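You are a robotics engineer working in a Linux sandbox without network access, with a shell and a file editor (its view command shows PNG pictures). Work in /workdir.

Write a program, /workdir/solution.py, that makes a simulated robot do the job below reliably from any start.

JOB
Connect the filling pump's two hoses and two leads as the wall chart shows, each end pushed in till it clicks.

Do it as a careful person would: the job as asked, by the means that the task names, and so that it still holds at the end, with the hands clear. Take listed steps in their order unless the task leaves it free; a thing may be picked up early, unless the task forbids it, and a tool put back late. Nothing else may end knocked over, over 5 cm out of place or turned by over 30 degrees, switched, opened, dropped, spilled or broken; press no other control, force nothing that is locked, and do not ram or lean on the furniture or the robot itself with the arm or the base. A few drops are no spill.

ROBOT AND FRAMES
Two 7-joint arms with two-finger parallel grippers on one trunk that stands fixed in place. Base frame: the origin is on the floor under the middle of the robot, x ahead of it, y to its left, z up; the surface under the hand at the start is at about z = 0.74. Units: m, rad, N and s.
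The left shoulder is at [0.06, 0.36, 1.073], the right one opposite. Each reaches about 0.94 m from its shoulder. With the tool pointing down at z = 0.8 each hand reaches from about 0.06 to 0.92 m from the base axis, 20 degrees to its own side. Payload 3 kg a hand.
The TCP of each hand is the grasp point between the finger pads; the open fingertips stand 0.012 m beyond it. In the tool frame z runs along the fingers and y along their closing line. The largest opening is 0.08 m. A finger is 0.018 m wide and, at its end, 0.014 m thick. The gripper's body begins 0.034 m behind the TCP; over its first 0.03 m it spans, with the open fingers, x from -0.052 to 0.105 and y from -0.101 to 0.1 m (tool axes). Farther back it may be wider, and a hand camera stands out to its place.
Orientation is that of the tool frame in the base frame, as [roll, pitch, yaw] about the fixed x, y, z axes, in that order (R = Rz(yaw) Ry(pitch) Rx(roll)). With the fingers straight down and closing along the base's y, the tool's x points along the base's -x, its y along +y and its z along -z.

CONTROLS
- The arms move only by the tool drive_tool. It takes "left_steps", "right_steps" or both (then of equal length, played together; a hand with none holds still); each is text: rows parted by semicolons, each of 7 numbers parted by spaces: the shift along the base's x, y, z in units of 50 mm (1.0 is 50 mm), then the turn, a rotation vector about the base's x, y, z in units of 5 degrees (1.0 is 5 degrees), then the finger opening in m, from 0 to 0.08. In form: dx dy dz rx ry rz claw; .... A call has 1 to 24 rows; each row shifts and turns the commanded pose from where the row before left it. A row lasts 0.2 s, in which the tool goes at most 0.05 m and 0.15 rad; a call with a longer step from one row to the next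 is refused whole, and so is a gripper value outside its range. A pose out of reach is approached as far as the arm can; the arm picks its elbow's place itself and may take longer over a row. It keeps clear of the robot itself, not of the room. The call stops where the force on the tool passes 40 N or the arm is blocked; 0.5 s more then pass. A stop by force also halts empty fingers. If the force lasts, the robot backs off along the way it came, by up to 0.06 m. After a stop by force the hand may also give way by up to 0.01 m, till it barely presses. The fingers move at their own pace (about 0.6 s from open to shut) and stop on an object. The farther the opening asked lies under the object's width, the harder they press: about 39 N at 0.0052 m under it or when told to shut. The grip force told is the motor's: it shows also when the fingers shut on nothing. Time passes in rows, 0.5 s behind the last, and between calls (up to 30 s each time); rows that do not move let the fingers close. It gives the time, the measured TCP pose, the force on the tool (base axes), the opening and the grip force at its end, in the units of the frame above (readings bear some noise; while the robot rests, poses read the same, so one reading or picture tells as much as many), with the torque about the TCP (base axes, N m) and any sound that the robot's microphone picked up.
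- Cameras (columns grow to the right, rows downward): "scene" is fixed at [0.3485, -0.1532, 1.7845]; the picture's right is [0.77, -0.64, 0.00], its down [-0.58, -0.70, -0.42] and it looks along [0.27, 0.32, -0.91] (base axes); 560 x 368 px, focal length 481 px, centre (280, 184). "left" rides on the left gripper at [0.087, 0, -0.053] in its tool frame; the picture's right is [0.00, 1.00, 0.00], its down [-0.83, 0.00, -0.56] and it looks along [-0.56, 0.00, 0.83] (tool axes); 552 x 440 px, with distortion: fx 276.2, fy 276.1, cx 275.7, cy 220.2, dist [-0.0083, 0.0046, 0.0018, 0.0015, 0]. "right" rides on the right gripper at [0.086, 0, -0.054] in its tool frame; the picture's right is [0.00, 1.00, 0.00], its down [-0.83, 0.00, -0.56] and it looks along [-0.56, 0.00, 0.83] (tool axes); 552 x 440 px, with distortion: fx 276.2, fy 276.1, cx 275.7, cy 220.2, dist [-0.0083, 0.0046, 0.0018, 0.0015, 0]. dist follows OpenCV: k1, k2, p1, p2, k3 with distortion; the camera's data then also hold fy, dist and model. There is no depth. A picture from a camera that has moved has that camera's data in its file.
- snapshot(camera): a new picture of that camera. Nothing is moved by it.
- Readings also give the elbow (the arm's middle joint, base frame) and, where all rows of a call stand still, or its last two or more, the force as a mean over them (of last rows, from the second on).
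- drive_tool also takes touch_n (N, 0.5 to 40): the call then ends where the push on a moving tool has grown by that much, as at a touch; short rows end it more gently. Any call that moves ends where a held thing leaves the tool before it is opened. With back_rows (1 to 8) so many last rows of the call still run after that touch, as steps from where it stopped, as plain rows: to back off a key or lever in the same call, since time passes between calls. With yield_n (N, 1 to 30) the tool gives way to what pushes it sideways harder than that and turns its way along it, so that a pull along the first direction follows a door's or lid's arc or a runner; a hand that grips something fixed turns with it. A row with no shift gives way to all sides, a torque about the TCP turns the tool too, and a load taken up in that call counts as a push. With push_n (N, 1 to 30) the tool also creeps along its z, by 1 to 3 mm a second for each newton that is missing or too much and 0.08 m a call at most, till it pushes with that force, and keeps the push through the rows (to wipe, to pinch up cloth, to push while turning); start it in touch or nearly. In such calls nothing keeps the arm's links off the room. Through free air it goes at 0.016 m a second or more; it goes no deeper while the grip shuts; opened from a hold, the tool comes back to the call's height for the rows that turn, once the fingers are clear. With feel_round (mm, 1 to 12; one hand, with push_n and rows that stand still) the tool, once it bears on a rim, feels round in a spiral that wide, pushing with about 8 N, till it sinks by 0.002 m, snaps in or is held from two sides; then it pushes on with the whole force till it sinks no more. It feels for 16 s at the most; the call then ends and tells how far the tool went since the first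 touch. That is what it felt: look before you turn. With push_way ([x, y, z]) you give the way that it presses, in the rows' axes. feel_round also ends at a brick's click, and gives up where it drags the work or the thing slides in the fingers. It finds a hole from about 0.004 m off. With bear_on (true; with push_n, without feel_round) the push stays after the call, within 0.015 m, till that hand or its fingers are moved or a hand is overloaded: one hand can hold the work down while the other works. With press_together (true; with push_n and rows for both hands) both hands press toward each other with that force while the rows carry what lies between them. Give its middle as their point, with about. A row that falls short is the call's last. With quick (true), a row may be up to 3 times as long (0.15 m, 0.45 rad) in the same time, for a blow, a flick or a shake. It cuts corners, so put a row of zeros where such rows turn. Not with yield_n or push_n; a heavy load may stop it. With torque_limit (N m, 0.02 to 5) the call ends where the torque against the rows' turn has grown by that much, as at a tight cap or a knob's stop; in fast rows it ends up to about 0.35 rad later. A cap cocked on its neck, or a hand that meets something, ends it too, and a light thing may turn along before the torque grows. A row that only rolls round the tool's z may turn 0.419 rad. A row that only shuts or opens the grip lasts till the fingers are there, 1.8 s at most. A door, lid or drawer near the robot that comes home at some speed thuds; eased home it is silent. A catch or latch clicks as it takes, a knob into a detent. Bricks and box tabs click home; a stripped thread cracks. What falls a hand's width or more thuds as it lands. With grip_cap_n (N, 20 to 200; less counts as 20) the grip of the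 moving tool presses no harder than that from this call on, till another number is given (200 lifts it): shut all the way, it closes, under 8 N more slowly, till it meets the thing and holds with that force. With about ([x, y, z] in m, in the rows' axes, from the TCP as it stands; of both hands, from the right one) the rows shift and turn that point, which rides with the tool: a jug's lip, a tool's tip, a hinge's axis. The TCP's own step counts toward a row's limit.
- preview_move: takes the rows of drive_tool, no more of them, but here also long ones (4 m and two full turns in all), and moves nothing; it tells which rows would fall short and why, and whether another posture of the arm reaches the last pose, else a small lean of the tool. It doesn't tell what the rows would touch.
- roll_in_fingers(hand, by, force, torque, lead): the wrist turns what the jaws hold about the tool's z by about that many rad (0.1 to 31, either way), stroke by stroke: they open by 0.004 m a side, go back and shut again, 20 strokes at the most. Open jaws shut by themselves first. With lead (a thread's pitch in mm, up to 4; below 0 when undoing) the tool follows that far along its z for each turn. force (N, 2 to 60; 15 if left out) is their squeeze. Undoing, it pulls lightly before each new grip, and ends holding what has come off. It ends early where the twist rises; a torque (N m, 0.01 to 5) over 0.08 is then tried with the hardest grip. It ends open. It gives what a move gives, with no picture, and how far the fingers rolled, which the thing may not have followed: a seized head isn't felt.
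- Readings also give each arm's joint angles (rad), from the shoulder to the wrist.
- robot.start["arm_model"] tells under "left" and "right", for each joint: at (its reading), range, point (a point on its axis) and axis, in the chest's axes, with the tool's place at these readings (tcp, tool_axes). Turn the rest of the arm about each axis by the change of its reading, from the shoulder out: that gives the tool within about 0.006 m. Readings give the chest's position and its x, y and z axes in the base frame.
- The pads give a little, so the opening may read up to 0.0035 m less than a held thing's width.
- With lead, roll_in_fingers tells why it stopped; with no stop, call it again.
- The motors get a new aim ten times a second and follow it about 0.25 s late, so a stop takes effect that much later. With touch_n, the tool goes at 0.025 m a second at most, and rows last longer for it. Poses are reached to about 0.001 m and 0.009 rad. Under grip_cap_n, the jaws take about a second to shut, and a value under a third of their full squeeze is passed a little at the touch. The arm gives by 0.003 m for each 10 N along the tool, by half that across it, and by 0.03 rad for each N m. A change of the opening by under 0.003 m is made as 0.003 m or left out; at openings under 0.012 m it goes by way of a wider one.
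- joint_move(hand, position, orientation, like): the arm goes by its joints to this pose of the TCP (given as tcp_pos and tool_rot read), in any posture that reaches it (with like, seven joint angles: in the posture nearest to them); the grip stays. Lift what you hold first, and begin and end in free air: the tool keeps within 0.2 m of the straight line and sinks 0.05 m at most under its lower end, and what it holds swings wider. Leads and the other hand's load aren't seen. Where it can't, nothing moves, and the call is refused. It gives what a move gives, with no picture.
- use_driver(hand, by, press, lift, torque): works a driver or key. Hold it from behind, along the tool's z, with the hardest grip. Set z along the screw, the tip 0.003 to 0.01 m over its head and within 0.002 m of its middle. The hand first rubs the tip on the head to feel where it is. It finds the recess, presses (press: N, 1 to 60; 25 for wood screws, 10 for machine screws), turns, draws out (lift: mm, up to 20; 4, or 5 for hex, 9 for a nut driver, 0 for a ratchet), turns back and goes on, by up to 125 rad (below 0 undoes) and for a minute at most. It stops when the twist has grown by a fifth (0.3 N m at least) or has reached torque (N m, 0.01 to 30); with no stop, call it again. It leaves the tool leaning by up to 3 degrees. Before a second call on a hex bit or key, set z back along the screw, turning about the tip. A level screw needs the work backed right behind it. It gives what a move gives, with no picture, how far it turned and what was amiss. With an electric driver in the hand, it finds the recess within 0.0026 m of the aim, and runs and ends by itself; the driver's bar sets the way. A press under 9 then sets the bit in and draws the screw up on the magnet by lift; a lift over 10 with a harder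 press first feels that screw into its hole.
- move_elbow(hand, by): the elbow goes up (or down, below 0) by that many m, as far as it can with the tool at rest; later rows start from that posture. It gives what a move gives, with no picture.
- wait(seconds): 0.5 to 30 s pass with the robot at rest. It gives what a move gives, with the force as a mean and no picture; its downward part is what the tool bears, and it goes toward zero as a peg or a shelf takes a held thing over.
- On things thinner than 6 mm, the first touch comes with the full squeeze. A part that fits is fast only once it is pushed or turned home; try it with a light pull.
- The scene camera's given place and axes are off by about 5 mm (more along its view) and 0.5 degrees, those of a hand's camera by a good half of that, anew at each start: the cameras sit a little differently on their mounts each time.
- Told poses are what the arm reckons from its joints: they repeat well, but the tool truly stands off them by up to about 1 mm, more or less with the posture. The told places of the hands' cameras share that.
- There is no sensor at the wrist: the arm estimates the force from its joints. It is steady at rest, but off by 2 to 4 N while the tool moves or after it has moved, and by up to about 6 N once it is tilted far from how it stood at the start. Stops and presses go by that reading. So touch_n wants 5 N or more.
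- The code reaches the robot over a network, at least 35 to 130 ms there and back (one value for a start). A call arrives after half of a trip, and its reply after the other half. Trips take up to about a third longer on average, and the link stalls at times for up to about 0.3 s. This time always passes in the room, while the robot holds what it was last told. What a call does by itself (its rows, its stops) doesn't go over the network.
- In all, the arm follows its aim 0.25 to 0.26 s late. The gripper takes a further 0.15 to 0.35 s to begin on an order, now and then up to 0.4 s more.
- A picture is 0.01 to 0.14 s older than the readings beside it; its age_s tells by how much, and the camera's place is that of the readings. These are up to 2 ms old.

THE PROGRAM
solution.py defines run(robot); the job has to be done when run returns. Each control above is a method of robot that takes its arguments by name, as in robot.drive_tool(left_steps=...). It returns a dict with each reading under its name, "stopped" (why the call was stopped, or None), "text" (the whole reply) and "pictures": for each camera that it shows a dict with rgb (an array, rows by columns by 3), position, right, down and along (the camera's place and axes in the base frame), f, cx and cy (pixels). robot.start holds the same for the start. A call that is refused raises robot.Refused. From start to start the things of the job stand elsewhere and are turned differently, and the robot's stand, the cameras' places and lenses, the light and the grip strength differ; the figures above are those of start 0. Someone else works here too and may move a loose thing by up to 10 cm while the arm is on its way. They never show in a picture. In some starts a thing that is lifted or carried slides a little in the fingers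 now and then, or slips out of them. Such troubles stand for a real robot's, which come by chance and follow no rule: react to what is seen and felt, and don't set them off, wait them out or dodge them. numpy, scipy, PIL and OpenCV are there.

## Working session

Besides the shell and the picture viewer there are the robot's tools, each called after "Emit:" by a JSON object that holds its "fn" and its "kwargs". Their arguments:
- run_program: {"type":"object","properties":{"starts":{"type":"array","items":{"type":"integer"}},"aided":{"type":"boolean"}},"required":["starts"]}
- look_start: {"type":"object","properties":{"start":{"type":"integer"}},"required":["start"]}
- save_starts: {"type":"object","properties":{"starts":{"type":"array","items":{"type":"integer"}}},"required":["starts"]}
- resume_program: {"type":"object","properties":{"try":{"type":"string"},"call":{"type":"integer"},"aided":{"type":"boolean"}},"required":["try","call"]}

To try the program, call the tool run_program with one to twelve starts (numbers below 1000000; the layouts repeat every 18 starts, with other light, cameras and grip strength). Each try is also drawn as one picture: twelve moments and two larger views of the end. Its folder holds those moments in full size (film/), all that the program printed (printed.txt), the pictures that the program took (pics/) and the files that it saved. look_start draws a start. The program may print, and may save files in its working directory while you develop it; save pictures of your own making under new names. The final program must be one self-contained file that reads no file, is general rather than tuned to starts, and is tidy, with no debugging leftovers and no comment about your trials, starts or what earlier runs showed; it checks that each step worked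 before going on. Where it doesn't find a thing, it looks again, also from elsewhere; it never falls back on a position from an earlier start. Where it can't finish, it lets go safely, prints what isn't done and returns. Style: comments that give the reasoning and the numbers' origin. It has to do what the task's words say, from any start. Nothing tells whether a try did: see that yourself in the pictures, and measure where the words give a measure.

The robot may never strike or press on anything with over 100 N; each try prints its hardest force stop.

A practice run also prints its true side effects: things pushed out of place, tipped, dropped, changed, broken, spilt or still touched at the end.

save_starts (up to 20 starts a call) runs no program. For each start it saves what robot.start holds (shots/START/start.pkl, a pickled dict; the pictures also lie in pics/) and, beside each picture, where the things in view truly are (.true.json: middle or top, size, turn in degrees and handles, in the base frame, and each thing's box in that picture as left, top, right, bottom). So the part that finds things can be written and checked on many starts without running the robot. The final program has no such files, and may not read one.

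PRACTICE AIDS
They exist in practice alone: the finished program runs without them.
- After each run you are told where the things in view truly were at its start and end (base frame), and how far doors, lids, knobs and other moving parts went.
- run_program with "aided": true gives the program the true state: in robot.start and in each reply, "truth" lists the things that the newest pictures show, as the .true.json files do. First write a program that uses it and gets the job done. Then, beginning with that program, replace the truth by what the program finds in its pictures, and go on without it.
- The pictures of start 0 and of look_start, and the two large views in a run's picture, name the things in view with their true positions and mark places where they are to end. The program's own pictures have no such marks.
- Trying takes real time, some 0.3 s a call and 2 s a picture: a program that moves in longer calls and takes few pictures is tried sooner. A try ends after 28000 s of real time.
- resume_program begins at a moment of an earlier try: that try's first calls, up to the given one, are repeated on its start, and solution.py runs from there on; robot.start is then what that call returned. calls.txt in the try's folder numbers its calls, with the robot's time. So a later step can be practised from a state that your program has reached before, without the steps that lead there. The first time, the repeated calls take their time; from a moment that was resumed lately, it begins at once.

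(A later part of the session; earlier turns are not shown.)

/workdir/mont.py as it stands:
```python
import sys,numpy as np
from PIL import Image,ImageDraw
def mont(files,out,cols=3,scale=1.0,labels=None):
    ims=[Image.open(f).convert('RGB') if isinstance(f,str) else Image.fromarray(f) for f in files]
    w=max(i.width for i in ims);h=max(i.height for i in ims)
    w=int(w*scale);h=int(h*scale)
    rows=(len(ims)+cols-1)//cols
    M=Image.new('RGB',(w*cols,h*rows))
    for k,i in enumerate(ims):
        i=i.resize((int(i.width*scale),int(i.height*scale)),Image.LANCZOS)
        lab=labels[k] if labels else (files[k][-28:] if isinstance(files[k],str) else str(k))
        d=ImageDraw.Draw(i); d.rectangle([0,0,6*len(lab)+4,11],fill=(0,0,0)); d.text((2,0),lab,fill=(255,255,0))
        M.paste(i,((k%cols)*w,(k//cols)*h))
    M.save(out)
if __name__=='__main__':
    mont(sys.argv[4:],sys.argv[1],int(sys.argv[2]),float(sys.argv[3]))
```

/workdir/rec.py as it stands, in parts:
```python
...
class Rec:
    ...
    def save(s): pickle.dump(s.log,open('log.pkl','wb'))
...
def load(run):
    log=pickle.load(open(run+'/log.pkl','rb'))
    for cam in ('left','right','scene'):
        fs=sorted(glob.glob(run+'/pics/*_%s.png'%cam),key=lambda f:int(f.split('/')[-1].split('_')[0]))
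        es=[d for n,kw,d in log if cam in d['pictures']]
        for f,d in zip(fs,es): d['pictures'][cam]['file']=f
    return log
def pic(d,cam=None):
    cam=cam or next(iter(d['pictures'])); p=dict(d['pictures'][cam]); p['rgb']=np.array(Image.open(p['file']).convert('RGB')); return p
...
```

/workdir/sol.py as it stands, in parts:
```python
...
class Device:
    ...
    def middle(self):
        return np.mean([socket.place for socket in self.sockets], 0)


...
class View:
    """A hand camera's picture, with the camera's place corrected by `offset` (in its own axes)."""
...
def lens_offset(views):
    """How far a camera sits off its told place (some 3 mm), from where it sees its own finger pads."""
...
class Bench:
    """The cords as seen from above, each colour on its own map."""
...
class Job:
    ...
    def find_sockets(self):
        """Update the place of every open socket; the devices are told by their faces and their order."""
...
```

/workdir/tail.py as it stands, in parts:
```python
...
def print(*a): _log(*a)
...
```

```bash
cd /workdir; sed -n 760,1040p sol.py; cat tail.py; cat rec.py; cat mk.sh; cat tr.py
```

```text
        pushed = [front[device] for device in self.devices]
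        if loose or np.ptp(pushed) > 0.006:
            raise GiveUp("the devices would not line up at the rail")
        self.face_x = float(np.median(pushed))
        self.find_sockets()
        for socket in self.sockets:
            socket.place[0] = self.face_x
        if self.middle_y is None:
            self.middle_y = np.mean([device.middle[1] for device in self.devices])

    def push(self, device, front, limit):
        """Push a device back with a fingertip to each side of its middle. Returns (its face's x, at the rail)."""
        # Leaning 42 degrees, the fingertips lead all else on the hand, 0.0147 ahead of the TCP,
        # and meet the face at the sockets' height, too low to tip the can.
        lead, rotation = 0.0147, attitude(0, np.radians(42))
        start = np.array([front - lead - 0.025, device.middle[1], SOCKET_Z + 0.018])
        hand = self.hand_for(start[1])
        self.make_way(hand)
        top = self.above(start, rotation)
        hand.enter([top, (start - 0.03 * X, rotation), (start + 0.1 * X, rotation)])
        hand.opening = 0.03
        hand.move(start - 0.03 * X, rotation)
        hand.move(start, rotation)
        # 14 N is twice what any device slides at. It takes 5 mm more of travel to build up.
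        hand.shift((limit - lead - hand.position[0]) * X, step=0.005, touch_n=14)
        result = hand.position[0] + lead, hand.stopped
        hand.shift(-0.05 * X)
        hand.move(*top)
        return result

    def put_back(self):
        pass

    # ------------------------------------------------------------ choosing

    def fits(self, grip):
        """Whether the hand can come straight down to the grip without meeting a device or a seated plug."""
        rotation = grip.rotation
        if (grip.place + HAND_CORNERS @ rotation.T)[:, 0].max() > self.face_x - 0.007:
            return False
        seated = np.array([socket.place - out * X for socket in self.sockets if socket.taken
                           for out in (0.01, 0.025, 0.04, 0.055)]).reshape(-1, 3)
        return all(distance_to_hand(seated, grip.place + up * Z, rotation) > 0.014 for up in (0, 0.02, 0.04))

    def with_opening(self, cord, place, yaw, tilt, narrowest, behind=None):
        """The grip with the fingers on bare bench and no other cord between them, or None."""
        place = np.append(place[:2], BENCH_Z + tip_depth(tilt))
        if any(np.linalg.norm(place - old.place) < 0.006 and abs(wrap(yaw - old.yaw)) < 0.2 for old in self.failed_grips):
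            return None
        others = self.bench.others(cord)
        anything = np.maximum(others, self.bench.maps[cord])
        tips = (-0.010, 0.012)      # the stretch over which a leaning fingertip is lower than a hose
        for opening in narrowest + np.array([0.006, 0, 0.014, 0.024]):
            grip = Grip(place, wrap(yaw), tilt, opening, behind)
            if (opening <= 0.07 and self.bench.covered(others, place, yaw, tips, (0, opening / 2)) < 0.5
                    and self.bench.covered(anything, place, yaw, tips, (opening / 2, opening / 2 + 0.016)) < 0.5):
                return grip if self.fits(grip) else None
        return None

    def true_grips(self, plug):
        """Grips from which the plug can go straight into its socket: it must lie flat on the bench."""
        if plug.lift > 0.003 or abs(plug.pitch) > np.radians(6):
            return
        place = plug.centre - (GRIP_BACK - BODY / 2) * heading(plug.yaw)
        for skew in np.radians([0, 15, -15]):       # the pads turn the plug square as they shut
            grip = self.with_opening(plug.cord, place, plug.yaw + skew, TILT, 2 * plug.cord.radius + 0.009 + 0.03 * abs(skew))
            if grip:
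                yield grip

    def rough_grips(self, plug):
        """Grips that only serve to move the plug: on its body or on the cord, the nearest first."""
        holds = [(0.0, plug.centre, plug.yaw)] + self.bench.trace(plug)[1::2]
        choices = [(behind + 0.05 * abs(skew) + 0.01 * abs(wrap(yaw + skew + flip)), behind, place, yaw + skew + flip, skew)
                   for behind, place, yaw in holds for skew in np.radians([0, 25, -25, 45, -45, 60, -60])
                   for flip in (0, np.pi) if abs(wrap(yaw + skew + flip)) < 1.8 and (behind or abs(skew) < 0.8)]
        for _, behind, place, yaw, skew in sorted(choices, key=lambda choice: choice[0]):
            width = 2 * plug.cord.radius if not behind else plug.cord.radius
            for tilt in np.radians([8, 26]):
                grip = self.with_opening(plug.cord, place, yaw, tilt,
                                         width / np.cos(skew) + 0.022 * abs(np.tan(skew)) + 0.008, behind)
                if grip:
                    yield grip
                    break

    def way_to_socket(self, place, rotation, socket):
        """Poses from a grip at `place` to the socket: up, out to where the palm can swing, across, in."""
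        square = attitude(0, TILT)
        lane = np.array([self.face_x - TURN_ROOM, socket.place[1], CARRY])
        poses = [(np.append(place[:2], CARRY), rotation)]
        if place[0] > lane[0]:
            poses.append((np.array([lane[0], 0.8 * place[1] + 0.2 * lane[1], CARRY]), rotation))
        return poses + [(lane, square), (socket.place + [-GRIP_BACK, 0, 0.008], square)]

    def way_to_spot(self, grip, spot):
        """Poses from a rough grip to a free spot, turning the pin toward the devices on the way."""
        turned = attitude(np.clip(grip.yaw, -0.7, 0.7), grip.tilt)
        low = np.append(spot[:2], grip.place[2])
        half = (grip.place + low) / 2 if grip.place[0] < self.face_x - TURN_ROOM else np.array(
            [self.face_x - TURN_ROOM, (grip.place[1] + low[1]) / 2, low[2]])
        return [(grip.place + 0.04 * Z, grip.rotation), (half + 0.04 * Z, grip.rotation), (low + 0.04 * Z, turned), (low, turned)]

    def who_can(self, grip, onward):
        """The hand that can make the grip and go on through the poses, with its whole way; or None."""
        poses = [self.above(grip.place, grip.rotation), (grip.place + 0.13 * Z, grip.rotation), (grip.place, grip.rotation)] + onward
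        first = self.hand_for((grip.place[1] + onward[-1][0][1]) / 2)
        for hand in sorted(self.hands, key=lambda hand: hand is not first):
            if hand.arm.posture(poses)[0] > 0.06:
                return hand, poses
        return None

    def next_step(self):
        ends = []
        for cord in self.cords:
            plugs = sorted(self.bench.find_plugs(cord)[:len(cord.open_sockets)], key=lambda plug: -plug.centre[1]) if cord.open_sockets else []
            for plug in plugs:
                if len(plugs) == len(cord.open_sockets):
                    socket = cord.open_sockets[plugs.index(plug)]
                else:
                    socket = min(cord.open_sockets, key=lambda s: abs(s.place[1] - plug.centre[1]))
                # Best first: an end that won't drag its cord's other plug about, and that lies
                # near the devices, where the loops of the connected cords would come to cover it.
                drag = sum(max(np.linalg.norm(other.centre - socket.place) - cord.length + 0.05, 0)
                           for other in plugs if other is not plug)
                ends.append((2 * drag + 0.5 * (self.face_x - plug.centre[0]) + 0.15 * socket.misses, plug, socket))
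        if not ends:
            raise GiveUp("no loose plug is to be seen")
        ends.sort(key=lambda end: end[0])
        for cost, plug, socket in ends:
            if cost > ends[0][0] + 0.12:
                break
            for grip in self.true_grips(plug):
                plan = self.who_can(grip, self.way_to_socket(grip.place, grip.rotation, socket))
                if plan:
                    return self.connect(*plan, grip, plug, socket)
        for cost, plug, socket in ends:
            for count, grip in enumerate(self.rough_grips(plug)):
                spot = self.bench.free_spot(plug.cord, grip.place, socket, min(grip.behind, 0.08))
                plan = self.who_can(grip, self.way_to_spot(grip, spot))
                if plan:
                    return self.relocate(*plan, grip, plug)
                if count > 6:
                    break
        raise GiveUp("no plug can be reached")

    # ------------------------------------------------------------ handling the plugs

    def hover(self, hand, poses, grip):
        """Come down over a grip; returns the pictures taken on the way."""
        self.make_way(hand)
        hand.enter(poses)
        hand.opening = grip.opening
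        views = []
        for height in (0.13, 0.08, 0.04):
            hand.move(grip.place + height * Z, grip.rotation)
            views.append(hand.look())
        return views

    def touch_down(self, hand, place, rotation):
        """Lower the fingertips onto the bench. Returns whether they got there."""
        hand.move(place + 0.012 * Z, rotation, step=0.005, touch_n=6)
        for _ in range(2):      # the force reading is rough enough to stop a move in free air
            hand.move(place - 0.005 * Z, rotation, step=0.002, touch_n=5)
            if hand.position[2] < place[2] + 0.002:
                return True
        return False

    def grasp(self, hand, grip):
        """Shut on what is at the grip. Returns how far the TCP is above the bench, or None."""
        if not self.touch_down(hand, grip.place, grip.rotation):
            self.failed_grips.append(grip)
            return None
        bench = hand.position[2] - tip_depth(grip.tilt)
        hand.shift(0.001 * Z)
        hand.set_fingers(0)
        return hand.position[2] - bench

    def let_go(self, hand, width):
        """Open just enough not to push anything aside, and leave upward."""
        hand.set_fingers(max(hand.gap, width) + 0.010)
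        hand.shift(0.05 * Z)
        self.rise(hand)

    def holds_plug(self, hand, cord):
        return abs(hand.gap - 2 * cord.radius) < 0.0016

    def relocate(self, hand, poses, grip, plug):
        cord = plug.cord
        print(f"{cord.name}: moving a plug to a free spot")
        views = self.hover(hand, poses, grip)
        spot = np.append(grip.place[:2], BENCH_Z + cord.radius / 2) + lattice(*[np.arange(-0.004, 0.0041, 0.001)] * 2, 0)
        view = views[0]
        bench = np.median(view.rgb[:280], (0, 1))
        if view.shows(spot).all() and likeness(view.sample(view.rgb, spot) / bench, cord, 1).max() < 0.5:
            return self.rise(hand)
        if self.grasp(hand, grip) is not None:
            if hand.gap > 0.0015:
                for pose in poses[3:-1]:
                    hand.move(*pose, step=0.02)
                self.touch_down(hand, *poses[-1])
                hand.shift(0.001 * Z)
            else:
                self.failed_grips.append(grip)
        self.let_go(hand, 0.008)

    def connect(self, hand, poses, grip, plug, socket):
        cord = plug.cord
        print(f"{cord.name}: taking a plug to {socket.name}")
        seen = plug.refined(self.hover(hand, poses, grip), self.cords, flat=False)
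        if seen.fit < 0.5 or np.linalg.norm(seen.centre - plug.centre) > 0.008:
            return self.rise(hand)      # it has been moved: survey again
        grip.place[:2] = (seen.centre - (GRIP_BACK - BODY / 2) * heading(seen.yaw))[:2]
        grip.yaw += wrap(seen.yaw - plug.yaw)
        height = self.grasp(hand, grip)
        if height is None or not self.holds_plug(hand, cord):
            self.failed_grips.append(grip)
            return self.let_go(hand, 2 * cord.radius)
        # From the TCP to the middle of the body's front, with the hand turned toward the devices.
        front = np.array([(seen.centre - hand.position) @ heading(seen.yaw) + BODY / 2, 0, cord.radius - height])
        self.on_grasp(hand, seen, front)
        for pose in self.way_to_socket(hand.position, hand.rotation, socket)[:-1]:
            hand.move(*pose, step=0.02)
            if not self.holds_plug(hand, cord):
                break
        else:
            if self.plug_in(hand, socket, front):
                socket.taken = True
                print(f"{cord.name}: clicked into {socket.name}")
                hand.set_fingers(2 * cord.radius + 0.010)
                hand.shift(np.array([-0.015, 0, 0.04]))
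                return self.rise(hand)
        socket.misses += 1
        self.lay_down(hand, socket)

    def on_grasp(self, *a): pass
    def on_aim(self, *a): pass

    def plug_in(self, hand, socket, front):
        cord, square = socket.cord, attitude(0, TILT)
        # With the hand 20 mm low, the camera sees the socket over the plug, between the fingers.
        hand.move(socket.place - front - (cord.pin + 0.02) * X - 0.02 * Z, square, step=0.02)
        hole = sight_hole(hand.look(), socket.place - 0.001 * X)
        if hole is None:
            return False
        home = np.array([self.face_x, hole[1], hole[2]]) - front
        for offset in (0, 0.0025, -0.0025):
            start = home - (cord.pin + 0.005) * X + offset * Z
            hand.settle(start, square)
            self.on_aim(hand, socket, hole, front)
            hand.shift(0.012 * X, step=0.002, touch_n=9)
            if hand.position[0] > home[0] - cord.pin + 0.0035:
                clicked = hand.shift((home[0] + 0.007 - hand.position[0]) * X, step=0.002, touch_n=24)
                if clicked:
                    return True
            hand.shift((start[0] - hand.position[0]) * X, step=0.01)
            if not self.holds_plug(hand, cord):
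                break
        return False

    def lay_down(self, hand, socket):
        """Put what the hand still holds on a free spot, where it will lie flat for a new grip."""
        if hand.gap > 0.0015:
            lane = np.array([min(hand.position[0], self.face_x - TURN_ROOM), hand.position[1], CARRY])
            hand.move(lane, step=0.02)
            spot = self.bench.free_spot(socket.cord, np.append(lane[:2], BENCH_Z), socket) + tip_depth(TILT) * Z
            hand.move(spot + 0.04 * Z, attitude(0, TILT), step=0.02)
            self.touch_down(hand, spot, attitude(0, TILT))
            hand.shift(0.001 * Z)
        self.let_go(hand, 2 * socket.cord.radius)


def run(robot):
    job = Job(robot)
    try:
        job.work()
    except GiveUp as reason:
        print("Stopped:", reason)
    job.make_way(None)
    for socket in job.sockets:
        if not socket.taken:
            print(f"Not done: the {socket.cord.name} is not in {socket.name}.")


# ======== development hooks ========
import sys as _sys, time as _time, traceback as _tb
_sys.path.insert(0,'/workdir')
import rec as _rec
np.set_printoptions(precision=1,suppress=True,linewidth=200)
_run=run; _LOG=[]; _R=[None]
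def _log(*a): _LOG.append('%4d '%len(getattr(_R[0],'log',[]) if not isinstance(_R[0],_rec.Replay) else range(_R[0].i+1))+' '.join(str(x) for x in a))
print_=print
def print(*a): _log(*a)
def _tp(cord,near):
    T=getattr(_R[0],'truth',None) if not isinstance(_R[0],_rec.Replay) else None
    n=cord.colour+(' coupling' if 'hose' in cord.name else ' plug')
    if not T or n not in T: return None
    return min(T[n],key=lambda t:np.linalg.norm(np.array(t['centre'])-near))
def _og(s,hand,seen,front):
    t=_tp(seen.cord,seen.centre); hand.look(); t2=_tp(seen.cord,seen.centre)
    m='   grasp %s yaw %.0f lift %.1f pitch %.1f fit %.2f front %s gap %.1f'%(hand.name[0],np.degrees(wrap(seen.yaw)),seen.lift*1e3,np.degrees(seen.pitch),seen.fit,front*1e3,hand.gap*1e3)
    if t:
        e=seen.centre+heading(seen.yaw)*seen.cord.pin/2-t['centre']; m+=' err along/side/z %s tilt %s z %.0f -> %s z %.0f'%(np.array([e@heading(seen.yaw),e@heading(seen.yaw+np.pi/2),e[2]])*1e3,t['tilt'],(t['centre'][2]-.74)*1e3,t2['tilt'],(t2['centre'][2]-.74)*1e3)
    _log(m)
def _oa(s,hand,socket,hole,front):
    hand.look(); t=_tp(socket.cord,hand.position)
    m='   aim hole-survey %s'%((hole-socket.place)*1e3)
    if t: m+=' true-believed %s true z-790 %.0f tilt %s'%((t['centre']-(hand.position+front+(socket.cord.pin/2-.015)*X))*1e3,t['centre'][2]*1e3-790,t['tilt'])
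    _log(m)
Job.on_grasp=_og; Job.on_aim=_oa
def _wrapm(name,f):
    old=getattr(Job,name)
    def g(s,*a,**k):
        r=old(s,*a,**k); f(s,r,*a,**k); return r
    setattr(Job,name,g)
_wrapm('push',lambda s,r,d,f,l:_log('push',d.name,'%.4f -> %.4f'%(f,r[0]),r[1]))
_wrapm('grasp',lambda s,r,h,g:_log('   grip',h.name[0],g.place*1e3,'yaw %.0f tilt %.0f open %.0f behind %s'%(np.degrees(g.yaw),np.degrees(g.tilt),g.opening*1e3,g.behind and round(g.behind,3)),'height',r and round(r*1e3,1),'z %.1f gap %.1f'%(h.position[2]*1e3,h.gap*1e3)))
_N=[0]
def _sv(s,r):
    _N[0]+=1
    if not isinstance(_R[0],_rec.Replay): cv2.imwrite('bench%02d.jpg'%_N[0],(np.clip(s.bench.rgb[...,::-1]*.8,0,1)*255).astype(np.uint8))
    _log('survey',_N[0])
_wrapm('survey',_sv)
_drive=drive
def drive(ways,*a,**k):
    p0={h:h.position.copy() for h in ways}
    c=_drive(ways,*a,**k)
    for h,(d,w) in ways.items():
        e=h.position-p0[h]-d
        if k.get('touch_n',0) in(9,24) : _log('      push',k['touch_n'],'to face %.1f'%((h.position[0]-_J[0].face_x)*1e3),'stopped',h.stopped,'click',c,'gap %.1f'%(h.gap*1e3))
        elif 'touch_n' not in k and (h.stopped or np.linalg.norm(e)>.006 and np.linalg.norm(d)>0): _log('      !! move',h.name,'short',e*1e3,'at',h.position*1e3,'stopped',h.stopped)
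    return c
_J=[None]; _init=Job.__init__
def _ji(s,r): _J[0]=s; _init(s,r)
Job.__init__=_ji
def run(robot):
    r=robot if hasattr(type(robot),'_out') else _rec.Rec(robot); _R[0]=r; t0=_time.process_time()
    if r is not robot: r.__dict__['i_']=0
    try: _run(r)
    except Exception: _log(_tb.format_exc()); print_(_tb.format_exc()[-700:])
    finally:
        if r is not robot: r.save(); open('dev.txt','w').write('\n'.join(_LOG)+'\n')
    print_('clicks',sum('clicked into' in l for l in _LOG),'takes',sum('taking' in l for l in _LOG),'moves',sum('moving a plug' in l for l in _LOG),'aims',sum(' aim ' in l for l in _LOG),'odd',sum('!!' in l for l in _LOG),'cpu %.0f'%(_time.process_time()-t0),[l for l in _LOG if 'Stopped' in l or 'Not done' in l][:2])
# development only: records every reply so that perception can be replayed offline
import pickle,glob,numpy as np
from PIL import Image
class Rec:
    def __init__(s,robot):
        s._r=robot; s.start=robot.start; s.Refused=robot.Refused; s.log=[]; s.truth={}; s._add('start',{},robot.start)
    def _add(s,n,kw,r):
        d={k:v for k,v in r.items() if k!='pictures'}
        d['pictures']={c:{k:v for k,v in p.items() if k!='rgb'} for c,p in r.get('pictures',{}).items()}
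        s.log.append((n,kw,d))
        for nm in {t['name'] for t in r.get('truth',[])}: s.truth[nm]=[t for t in r['truth'] if t['name']==nm]
    def save(s): pickle.dump(s.log,open('log.pkl','wb'))
    def __getattr__(s,n):
        f=getattr(s._r,n)
        def g(**kw):
            try: r=f(**kw)
            except s.Refused as e:
                s.log.append((n,kw,{'refused':str(e),'pictures':{}})); raise
            s._add(n,kw,r); return r
        return g
def load(run):
    log=pickle.load(open(run+'/log.pkl','rb'))
    for cam in ('left','right','scene'):
        fs=sorted(glob.glob(run+'/pics/*_%s.png'%cam),key=lambda f:int(f.split('/')[-1].split('_')[0]))
        es=[d for n,kw,d in log if cam in d['pictures']]
        for f,d in zip(fs,es): d['pictures'][cam]['file']=f
    return log
def pic(d,cam=None):
    cam=cam or next(iter(d['pictures'])); p=dict(d['pictures'][cam]); p['rgb']=np.array(Image.open(p['file']).convert('RGB')); return p
class Replay:
    class Refused(Exception): pass
    def __init__(s,run):
        s.log=load(run); s.i=0; s.start=s._out(s.log[0][2])
    def _out(s,d):
        d=dict(d); d['pictures']={c:pic(d,c) for c in d['pictures']}; return d
    def __getattr__(s,n):
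        def g(**kw):
            s.i+=1; m,k,d=s.log[s.i]
            assert m==n,('diverged',s.i,m,n)
            if 'refused' in d: raise s.Refused(d['refused'])
            return s._out(d)
        return g
cd /workdir; cat sol.py tail.py > solution.py; python3 -c "import solution"
import json,glob,pickle,numpy as np
def truth(s):
    T={}
    for f in glob.glob(f'shots/{s}/pics/*.true.json'):
        for t in json.load(open(f))['things']:
            T[(t['name'],tuple(t['centre'] if 'centre' in t else t.get('top',[])))]=t
    return list(T.values())
if __name__=='__main__':
  for s in range(18):
    d=pickle.load(open(f'shots/{s}/start.pkl','rb'))
    print('---',s,d['left_tcp_pos'],d['right_tcp_pos'],d['chest position'],d['chest axes'][0], d['pictures']['left']['f'],d['pictures']['right']['f'])
    for t in sorted(truth(s),key=lambda t:t['name']):
        if 'hose' in t['name'] or 'lead' in t['name'] or 'rocker' in t['name'] or 'plug' in t['name'] or 'coupl' in t['name']: continue
        print('   ',t['name'],t.get('centre'),t.get('size'),t.get('yaw'),t.get('foot_top_z'))
```

```bash
cd /workdir; ls runs | tr '\n' ' '; echo; ls runs/010_start19 | tr '\n' ' '; echo; python3 mont.py v/a.png 3 1 $(for s in 0 1 2 3 4 5; do ls shots/$s/pics/*scene.png; done); python3 mont.py v/b.png 3 1 $(for s in 6 7 8 9 10 11; do ls shots/$s/pics/*scene.png; done); python3 mont.py v/c.png 3 1 $(for s in 12 13 14 15 16 17; do ls shots/$s/pics/*scene.png; done); cat t7.py
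```

```text
002_start17 003_start17 004_start17 005_start17 006_start16 007_start16 008_start1 008_start10 008_start11 008_start13 008_start14 008_start15 008_start2 008_start3 008_start4 008_start5 008_start8 008_start9 009_start18 009_start19 009_start20 009_start21 009_start22 009_start23 009_start24 009_start25 009_start26 010_start19 
bench01.jpg bench02.jpg bench03.jpg bench04.jpg bench05.jpg bench06.jpg bench07.jpg bench08.jpg bench09.jpg bench10.jpg bench11.jpg bench12.jpg bench13.jpg bench14.jpg bench15.jpg bench16.jpg bench17.jpg bench18.jpg bench19.jpg bench20.jpg bench21.jpg bench22.jpg bench23.jpg bench24.jpg bench25.jpg bench26.jpg bench27.jpg bench28.jpg calls.txt dev.txt film film.png log.pkl pics printed.txt solution.py 
from sol import *
import rec,time
np.set_printoptions(precision=3,suppress=True,linewidth=190)
class R: pass
for s in range(18,27):
    log=rec.load(f'runs/009_start{s}'); r=R(); r.start=log[0][2]; j=Job(r); V=[];S=[]
    TT={(t['name'],tuple(t['centre'])):t for n,k,d in log for t in d.get('truth',[])}.values()
    for h in('left','right'):
        ps=[rec.pic(d,h) for n,k,d in log[1:] if h in d['pictures']]
        off=lens_offset([View(p,np.zeros(3)) for p in ps[:4]]); V+=[View(p,off) for p in ps[4:]]; S+=[View(p,off) for p in ps[:4]]
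    j.face_views=S; j.find_sockets(); j.face_x=.771 if s in(21,24,25) else .721; j.middle_y=np.mean([d.middle[1] for d in j.devices])
    j.bench=Bench(V,j.cords,j.face_x,j.middle_y)
    for c in j.cords:
        for m in j.bench.maps.values(): m[int((min(d.middle[0] for d in j.devices)+.012-j.bench.corner[0])*1000):]=0
    t0=time.time(); print(s,end=' ')
    for c in j.cords:
        for p in j.bench.find_plugs(c):
            t=min((t for t in TT if t['name'] in(c.colour+' plug',c.colour+' coupling')),key=lambda t:np.linalg.norm(t['centre']-p.centre))
            e=p.centre+heading(p.yaw)*c.pin/2-t['centre']
            print('%s%.2f(%.0f,%.0f,%.0f;%.0f/%d)%s'%(c.colour[:3],p.fit,e@heading(p.yaw)*1e3,e@heading(p.yaw+1.57)*1e3,e[2]*1e3,np.degrees(p.pitch),90-t['tilt'],'D' if list(j.true_grips(p)) else 'r%.0f'%(1e3*next(j.rough_grips(p),Grip(0,0,0,0,9)).behind)),end=' ')
    t1=time.time()
    j.connect=lambda h,poses,g,p,so:print('-> connect',h.name,so.name,end=' '); j.relocate=lambda h,poses,g,p:print('-> move',h.name,p.cord.name,end=' ')
    j.next_step(); print('%.1f %.1f'%(t1-t0,time.time()-t1))
```

View /workdir/v/a.png

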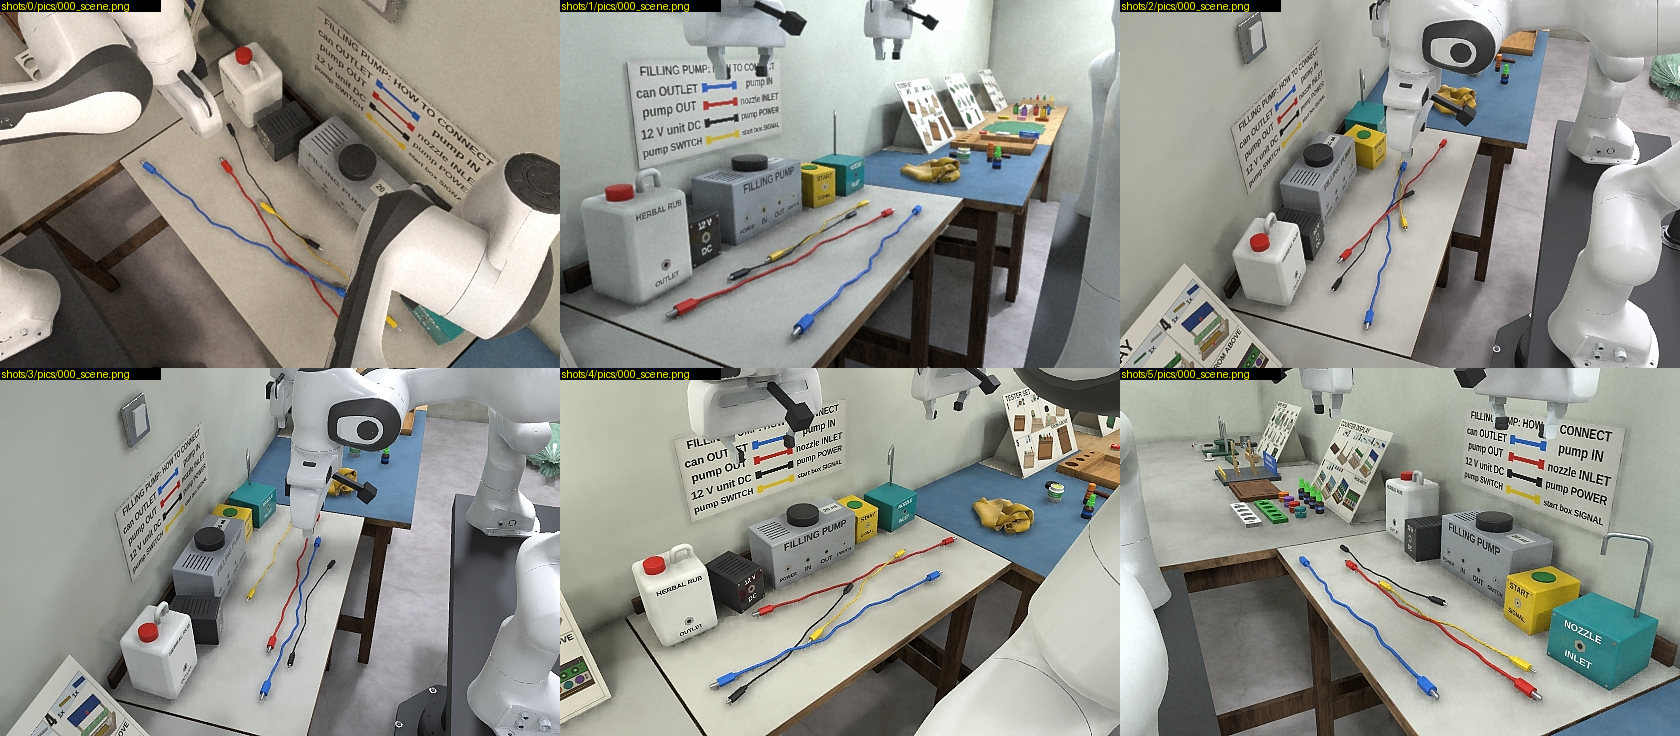

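```bash
cd /workdir; python3 mont.py v/a.png 2 0.9 $(for n in 01 02 03 04 05 06 07 08 09 10; do echo runs/010_start19/bench$n.jpg; done); sed -n 1,110p runs/010_start19/dev.txt | cut -c1-210 | grep -v "^.*push \(can\|pump\|nozzle\|start\|12\)"
```

```text
  34       !! move left short [114.4 -56.4 -31.1] at [ 474.4  463.6 1028.9] stopped False
  71 survey 1
  71 red hose: moving a plug to a free spot
  83    grip l [631.4 456.3 754.7] yaw 54 tilt 26 open 42 behind 0.0 height 16.0 z 756.5 gap 16.0
  99 survey 2
  99 red hose: taking a plug to pump OUT
 111    grip l [576.7 430.2 754.9] yaw 63 tilt 30 open 31 behind None height 15.9 z 756.3 gap 15.8
 112    grasp l yaw 63 lift 0.0 pitch 4.1 fit 0.84 front [26.8  0.  -8. ] gap 15.8 err along/side/z [ 1.7 -1.1 -1.1] tilt 91 z 9 -> 91 z 9
 120    aim hole-survey [-1.   1.1  0.1] true-believed [-1.6 -0.3 -0.1] true z-790 0 tilt 91
 121       push 9 to face -36.9 stopped False click False gap 15.5
 122       push 24 to face -25.1 stopped False click True gap 15.5
 122 red hose: clicked into pump OUT
 124       !! move left short [6.2 0.7 0.6] at [688.   76.2 838.2] stopped False
 132 survey 3
 132 black lead: moving a plug to a free spot
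 144    grip r [598.7  -6.  753.1] yaw 84 tilt 8 open 14 behind 0.031 height 14.1 z 754.5 gap 2.5
 160 survey 4
 160 black lead: taking a plug to pump POWER
 172    grip l [540.   -7.7 754.9] yaw -140 tilt 30 open 27 behind None height 15.7 z 756.4 gap 11.8
 173    grasp l yaw -140 lift 0.8 pitch 11.5 fit 0.74 front [27.2  0.  -9.7] gap 11.8 err along/side/z [-2.4  0.2 -0.2] tilt 90 z 7 -> 90 z 7
 181    aim hole-survey [-1.   2.7 -0.1] true-believed [ 3.  -0.6  1.6] true z-790 1 tilt 97
 182       push 9 to face -39.7 stopped True click False gap 11.8
 186    aim hole-survey [-1.   2.7 -0.1] true-believed [ 3.  -0.3  0.9] true z-790 3 tilt 95
 187       push 9 to face -39.8 stopped True click False gap 11.8
 191    aim hole-survey [-1.   2.7 -0.1] true-believed [ 3.1 -0.1  0.7] true z-790 -2 tilt 95
 192       push 9 to face -35.8 stopped True click False gap 11.8
 209 survey 5
 209 yellow lead: taking a plug to start box SIGNAL
 221    grip r [ 604.4 -124.3  754.9] yaw -97 tilt 30 open 27 behind None height 16.0 z 756.1 gap 12.0
 222    grasp r yaw -97 lift 0.7 pitch -0.3 fit 0.81 front [ 27.4   0.  -10. ] gap 12.0 err along/side/z [ 2.2  0.4 -0.3] tilt 91 z 7 -> 91 z 7
 229    aim hole-survey [-1.   0.9 -0.3] true-believed [-2.9 -0.2 -0.6] true z-790 -1 tilt 91
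 230       push 9 to face -35.5 stopped False click False gap 12.0
 231       push 24 to face -24.5 stopped False click True gap 12.0
 231 yellow lead: clicked into start box SIGNAL
 241 survey 6
 241 black lead: moving a plug to a free spot
 253    grip l [623.2 297.9 754.7] yaw 59 tilt 26 open 37 behind 0.0 height 15.9 z 756.3 gap 12.0
 269 survey 7
 269 black lead: taking a plug to 12 V unit DC
 281    grip l [584.1 289.5 754.9] yaw 65 tilt 30 open 35 behind None height 16.0 z 756.4 gap 11.8
 282    grasp l yaw 80 lift 0.8 pitch 12.6 fit 0.73 front [ 27.1   0.  -10. ] gap 11.8 err along/side/z [-4.7  5.3 -0.2] tilt 87 z 7 -> 87 z 7
 290    aim hole-survey [-1.   1.5  0.1] true-believed [4.7 0.7 0.5] true z-790 1 tilt 87
 291       push 9 to face -38.0 stopped True click False gap 11.8
 295    aim hole-survey [-1.   1.5  0.1] true-believed [ 4.2 -0.3  0.6] true z-790 3 tilt 87
 296       push 9 to face -38.1 stopped True click False gap 11.8
 301    aim hole-survey [-1.   1.5  0.1] true-believed [ 4.6 -0.2  0.2] true z-790 -2 tilt 85
 302       push 9 to face -41.3 stopped True click False gap 11.8
 319 survey 8
 319 yellow lead: moving a plug to a free spot
 331    grip l [605.2 199.9 753.1] yaw 82 tilt 8 open 26 behind 0.0 height 14.3 z 754.7 gap 12.0
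 348 survey 9
 348 blue hose: moving a plug to a free spot
 360    grip l [451.5 397.5 753.1] yaw 84 tilt 8 open 30 behind 0.0 height 14.5 z 755.0 gap 15.8
 376 survey 10
 376 blue hose: moving a plug to a free spot
 388    grip l [484.3 386.9 753.1] yaw 59 tilt 8 open 30 behind 0.0 height 14.2 z 754.8 gap 15.8
 404 survey 11
 404 blue hose: moving a plug to a free spot
 416    grip l [512.1 371.9 753.1] yaw 52 tilt 8 open 30 behind 0.0 height 14.0 z 754.5 gap 15.8
 432 survey 12
 432 blue hose: taking a plug to pump IN
 444    grip l [538.1 353.  754.9] yaw -142 tilt 30 open 31 behind None height 15.9 z 756.2 gap 15.8
 445    grasp l yaw -142 lift 1.3 pitch -21.5 fit 0.51 front [26.6  0.  -8. ] gap 15.8 err along/side/z [23.5 -0.2  0.2] tilt 90 z 9 -> 90 z 9
 453    aim hole-survey [-1.   2.4  0.4] true-believed [-25.3  -0.7   0.6] true z-790 1 tilt 91
 454       push 9 to face -36.4 stopped False click False gap 15.8
 455       push 24 to face -23.9 stopped False click False gap 15.8
 456       !! move left short [ 6.5 -1.8 -1.4] at [680.9 134.  798. ] stopped False
 460    aim hole-survey [-1.   2.4  0.4] true-believed [-25.4  -0.2   0.4] true z-790 3 tilt 91
 461       push 9 to face -36.5 stopped False click False gap 15.8
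 462       push 24 to face -24.2 stopped False click False gap 15.8
 463       !! move left short [ 6.4 -1.3 -1.3] at [680.8 134.6 800.5] stopped False
 466    aim hole-survey [-1.   2.4  0.4] true-believed [-25.5  -0.4   0.1] true z-790 -2 tilt 91
 467       push 9 to face -35.2 stopped False click False gap 15.8
 468       push 24 to face -25.6 stopped False click False gap 15.8
 485 survey 13
 485 blue hose: moving a plug to a free spot
 497    grip l [515.5 146.7 753.1] yaw -11 tilt 8 open 30 behind 0.0 height 14.2 z 754.6 gap 15.5
 513 survey 14
 513 blue hose: moving a plug to a free spot
 525    grip l [520.7 199.2 753.1] yaw -12 tilt 8 open 24 behind 0.0 height 14.0 z 754.6 gap 16.3
 541 survey 15
 541 black lead: moving a plug to a free spot
 553    grip l [479.2  60.8 753.1] yaw -18 tilt 8 open 26 behind 0.0 height 13.9 z 754.7 gap 12.5
 569 survey 16
 569 black lead: moving a plug to a free spot
 581    grip l [482.3  62.7 753.1] yaw -29 tilt 8 open 26 behind 0.0 height 14.3 z 754.6 gap 12.0
 597 survey 17
 597 black lead: moving a plug to a free spot
 609    grip l [486.8  66.4 753.1] yaw -36 tilt 8 open 26 behind 0.0 height 14.1 z 754.7 gap 12.3
 625 survey 18
 625 black lead: moving a plug to a free spot
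 637    grip l [490.   67.6 753.1] yaw -42 tilt 8 open 26 behind 0.0 height 14.2 z 754.8 gap 12.0
 653 survey 19
 653 black lead: moving a plug to a free spot
 665    grip l [495.7  71.8 753.1] yaw -41 tilt 8 open 26 behind 0.0 height 13.9 z 754.4 gap 12.0
 681 survey 20
 681 black lead: moving a plug to a free spot
 693    grip l [501.9  78.2 753.1] yaw -50 tilt 8 open 26 behind 0.0 height 14.1 z 754.7 gap 12.3
 709 survey 21
 709 yellow lead: moving a plug to a free spot
 725 survey 22
 725 black lead: moving a plug to a free spot
 737    grip l [507.2  82.7 753.1] yaw -52 tilt 8 open 26 behind 0.0 height 14.3 z 754.5 gap 12.0
 753 survey 23
```

View /workdir/v/a.png

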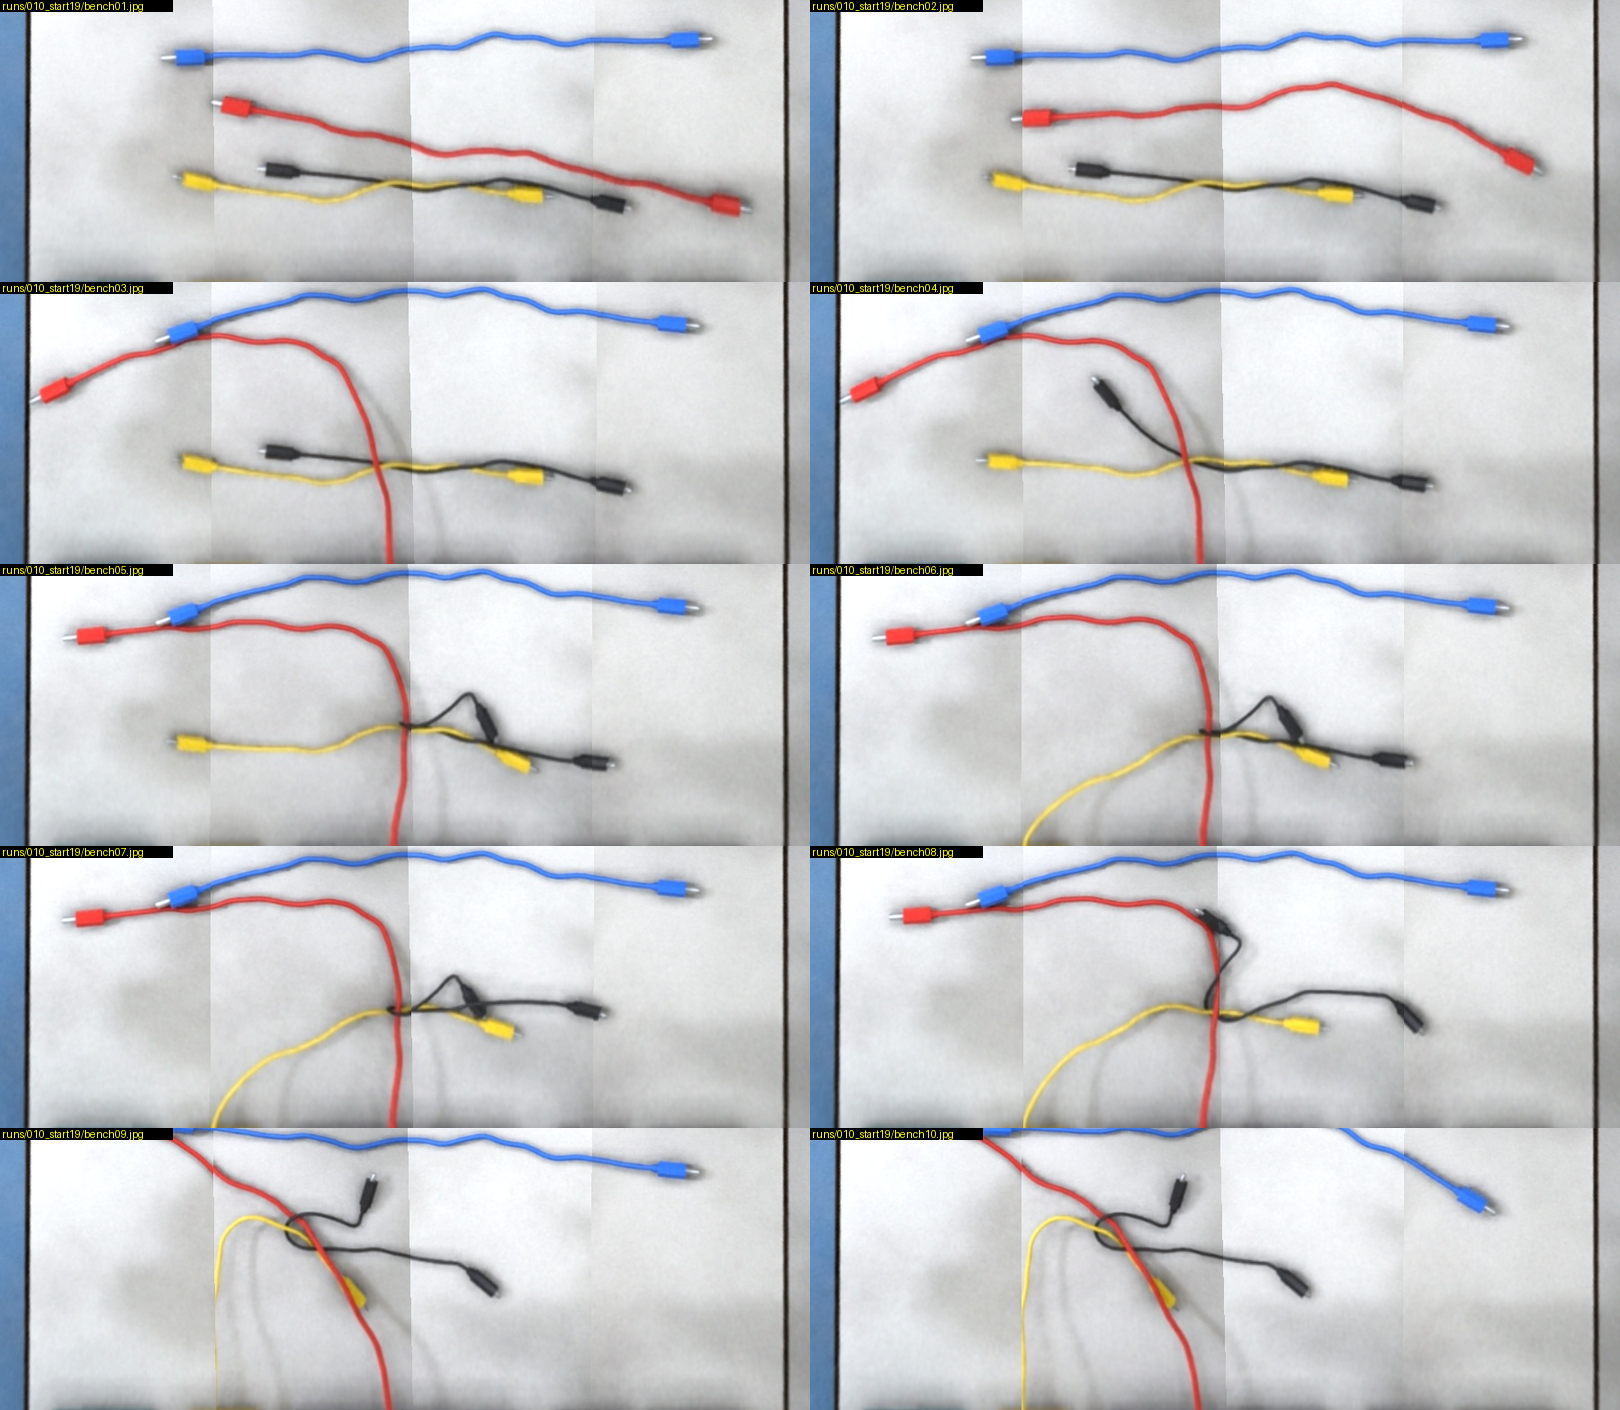

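```bash
cd /workdir; cat > t9.py <<'E'
from sol import *
import rec,time
class R: pass
for s in range(18,27):
    log=rec.load(f'runs/009_start{s}'); r=R(); r.start=log[0][2]; j=Job(r); V=[];S=[]
    for h in('left','right'):
        ps=[rec.pic(d,h) for n,k,d in log[1:] if h in d['pictures']]
        off=lens_offset([View(p,np.zeros(3)) for p in ps[:4]]); V+=[View(p,off) for p in ps[4:]]; S+=[View(p,off) for p in ps[:4]]
    j.face_views=S; j.find_sockets(); j.face_x=.771 if s in(21,24,25) else .721; j.middle_y=np.mean([d.middle[1] for d in j.devices])
    b=Bench(V,j.cords,j.face_x,j.middle_y)
    cv2.imwrite(f'v/L{s}.jpg',(np.clip(b.rgb[...,::-1]*.8,0,1)*255).astype(np.uint8))
print(np.round([j.hands[0].arm.low,j.hands[0].arm.high,j.hands[1].arm.low,j.hands[1].arm.high],2))
E
python3 t9.py; python3 mont.py v/a.png 2 0.8 v/L1[89].jpg v/L2?.jpg; python3 -c "
from PIL import Image
a=Image.open('v/b.png');b=Image.open('v/c.png');c=Image.new('RGB',(a.width,a.height//2*3));c.paste(a.crop((0,a.height//2,a.width,a.height)),(0,0));c.paste(b,(0,a.height//2));c.save('v/b.png')"
```

```text
[[-2.86 -1.73 -2.86  0.1  -2.86 -0.58 -3.65]
 [ 2.86  1.73  2.86  3.04  2.86  3.12  2.08]
 [-2.86 -1.73 -2.86  0.1  -2.86 -0.58 -3.65]
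 [ 2.86  1.73  2.86  3.04  2.86  3.12  2.08]]
```

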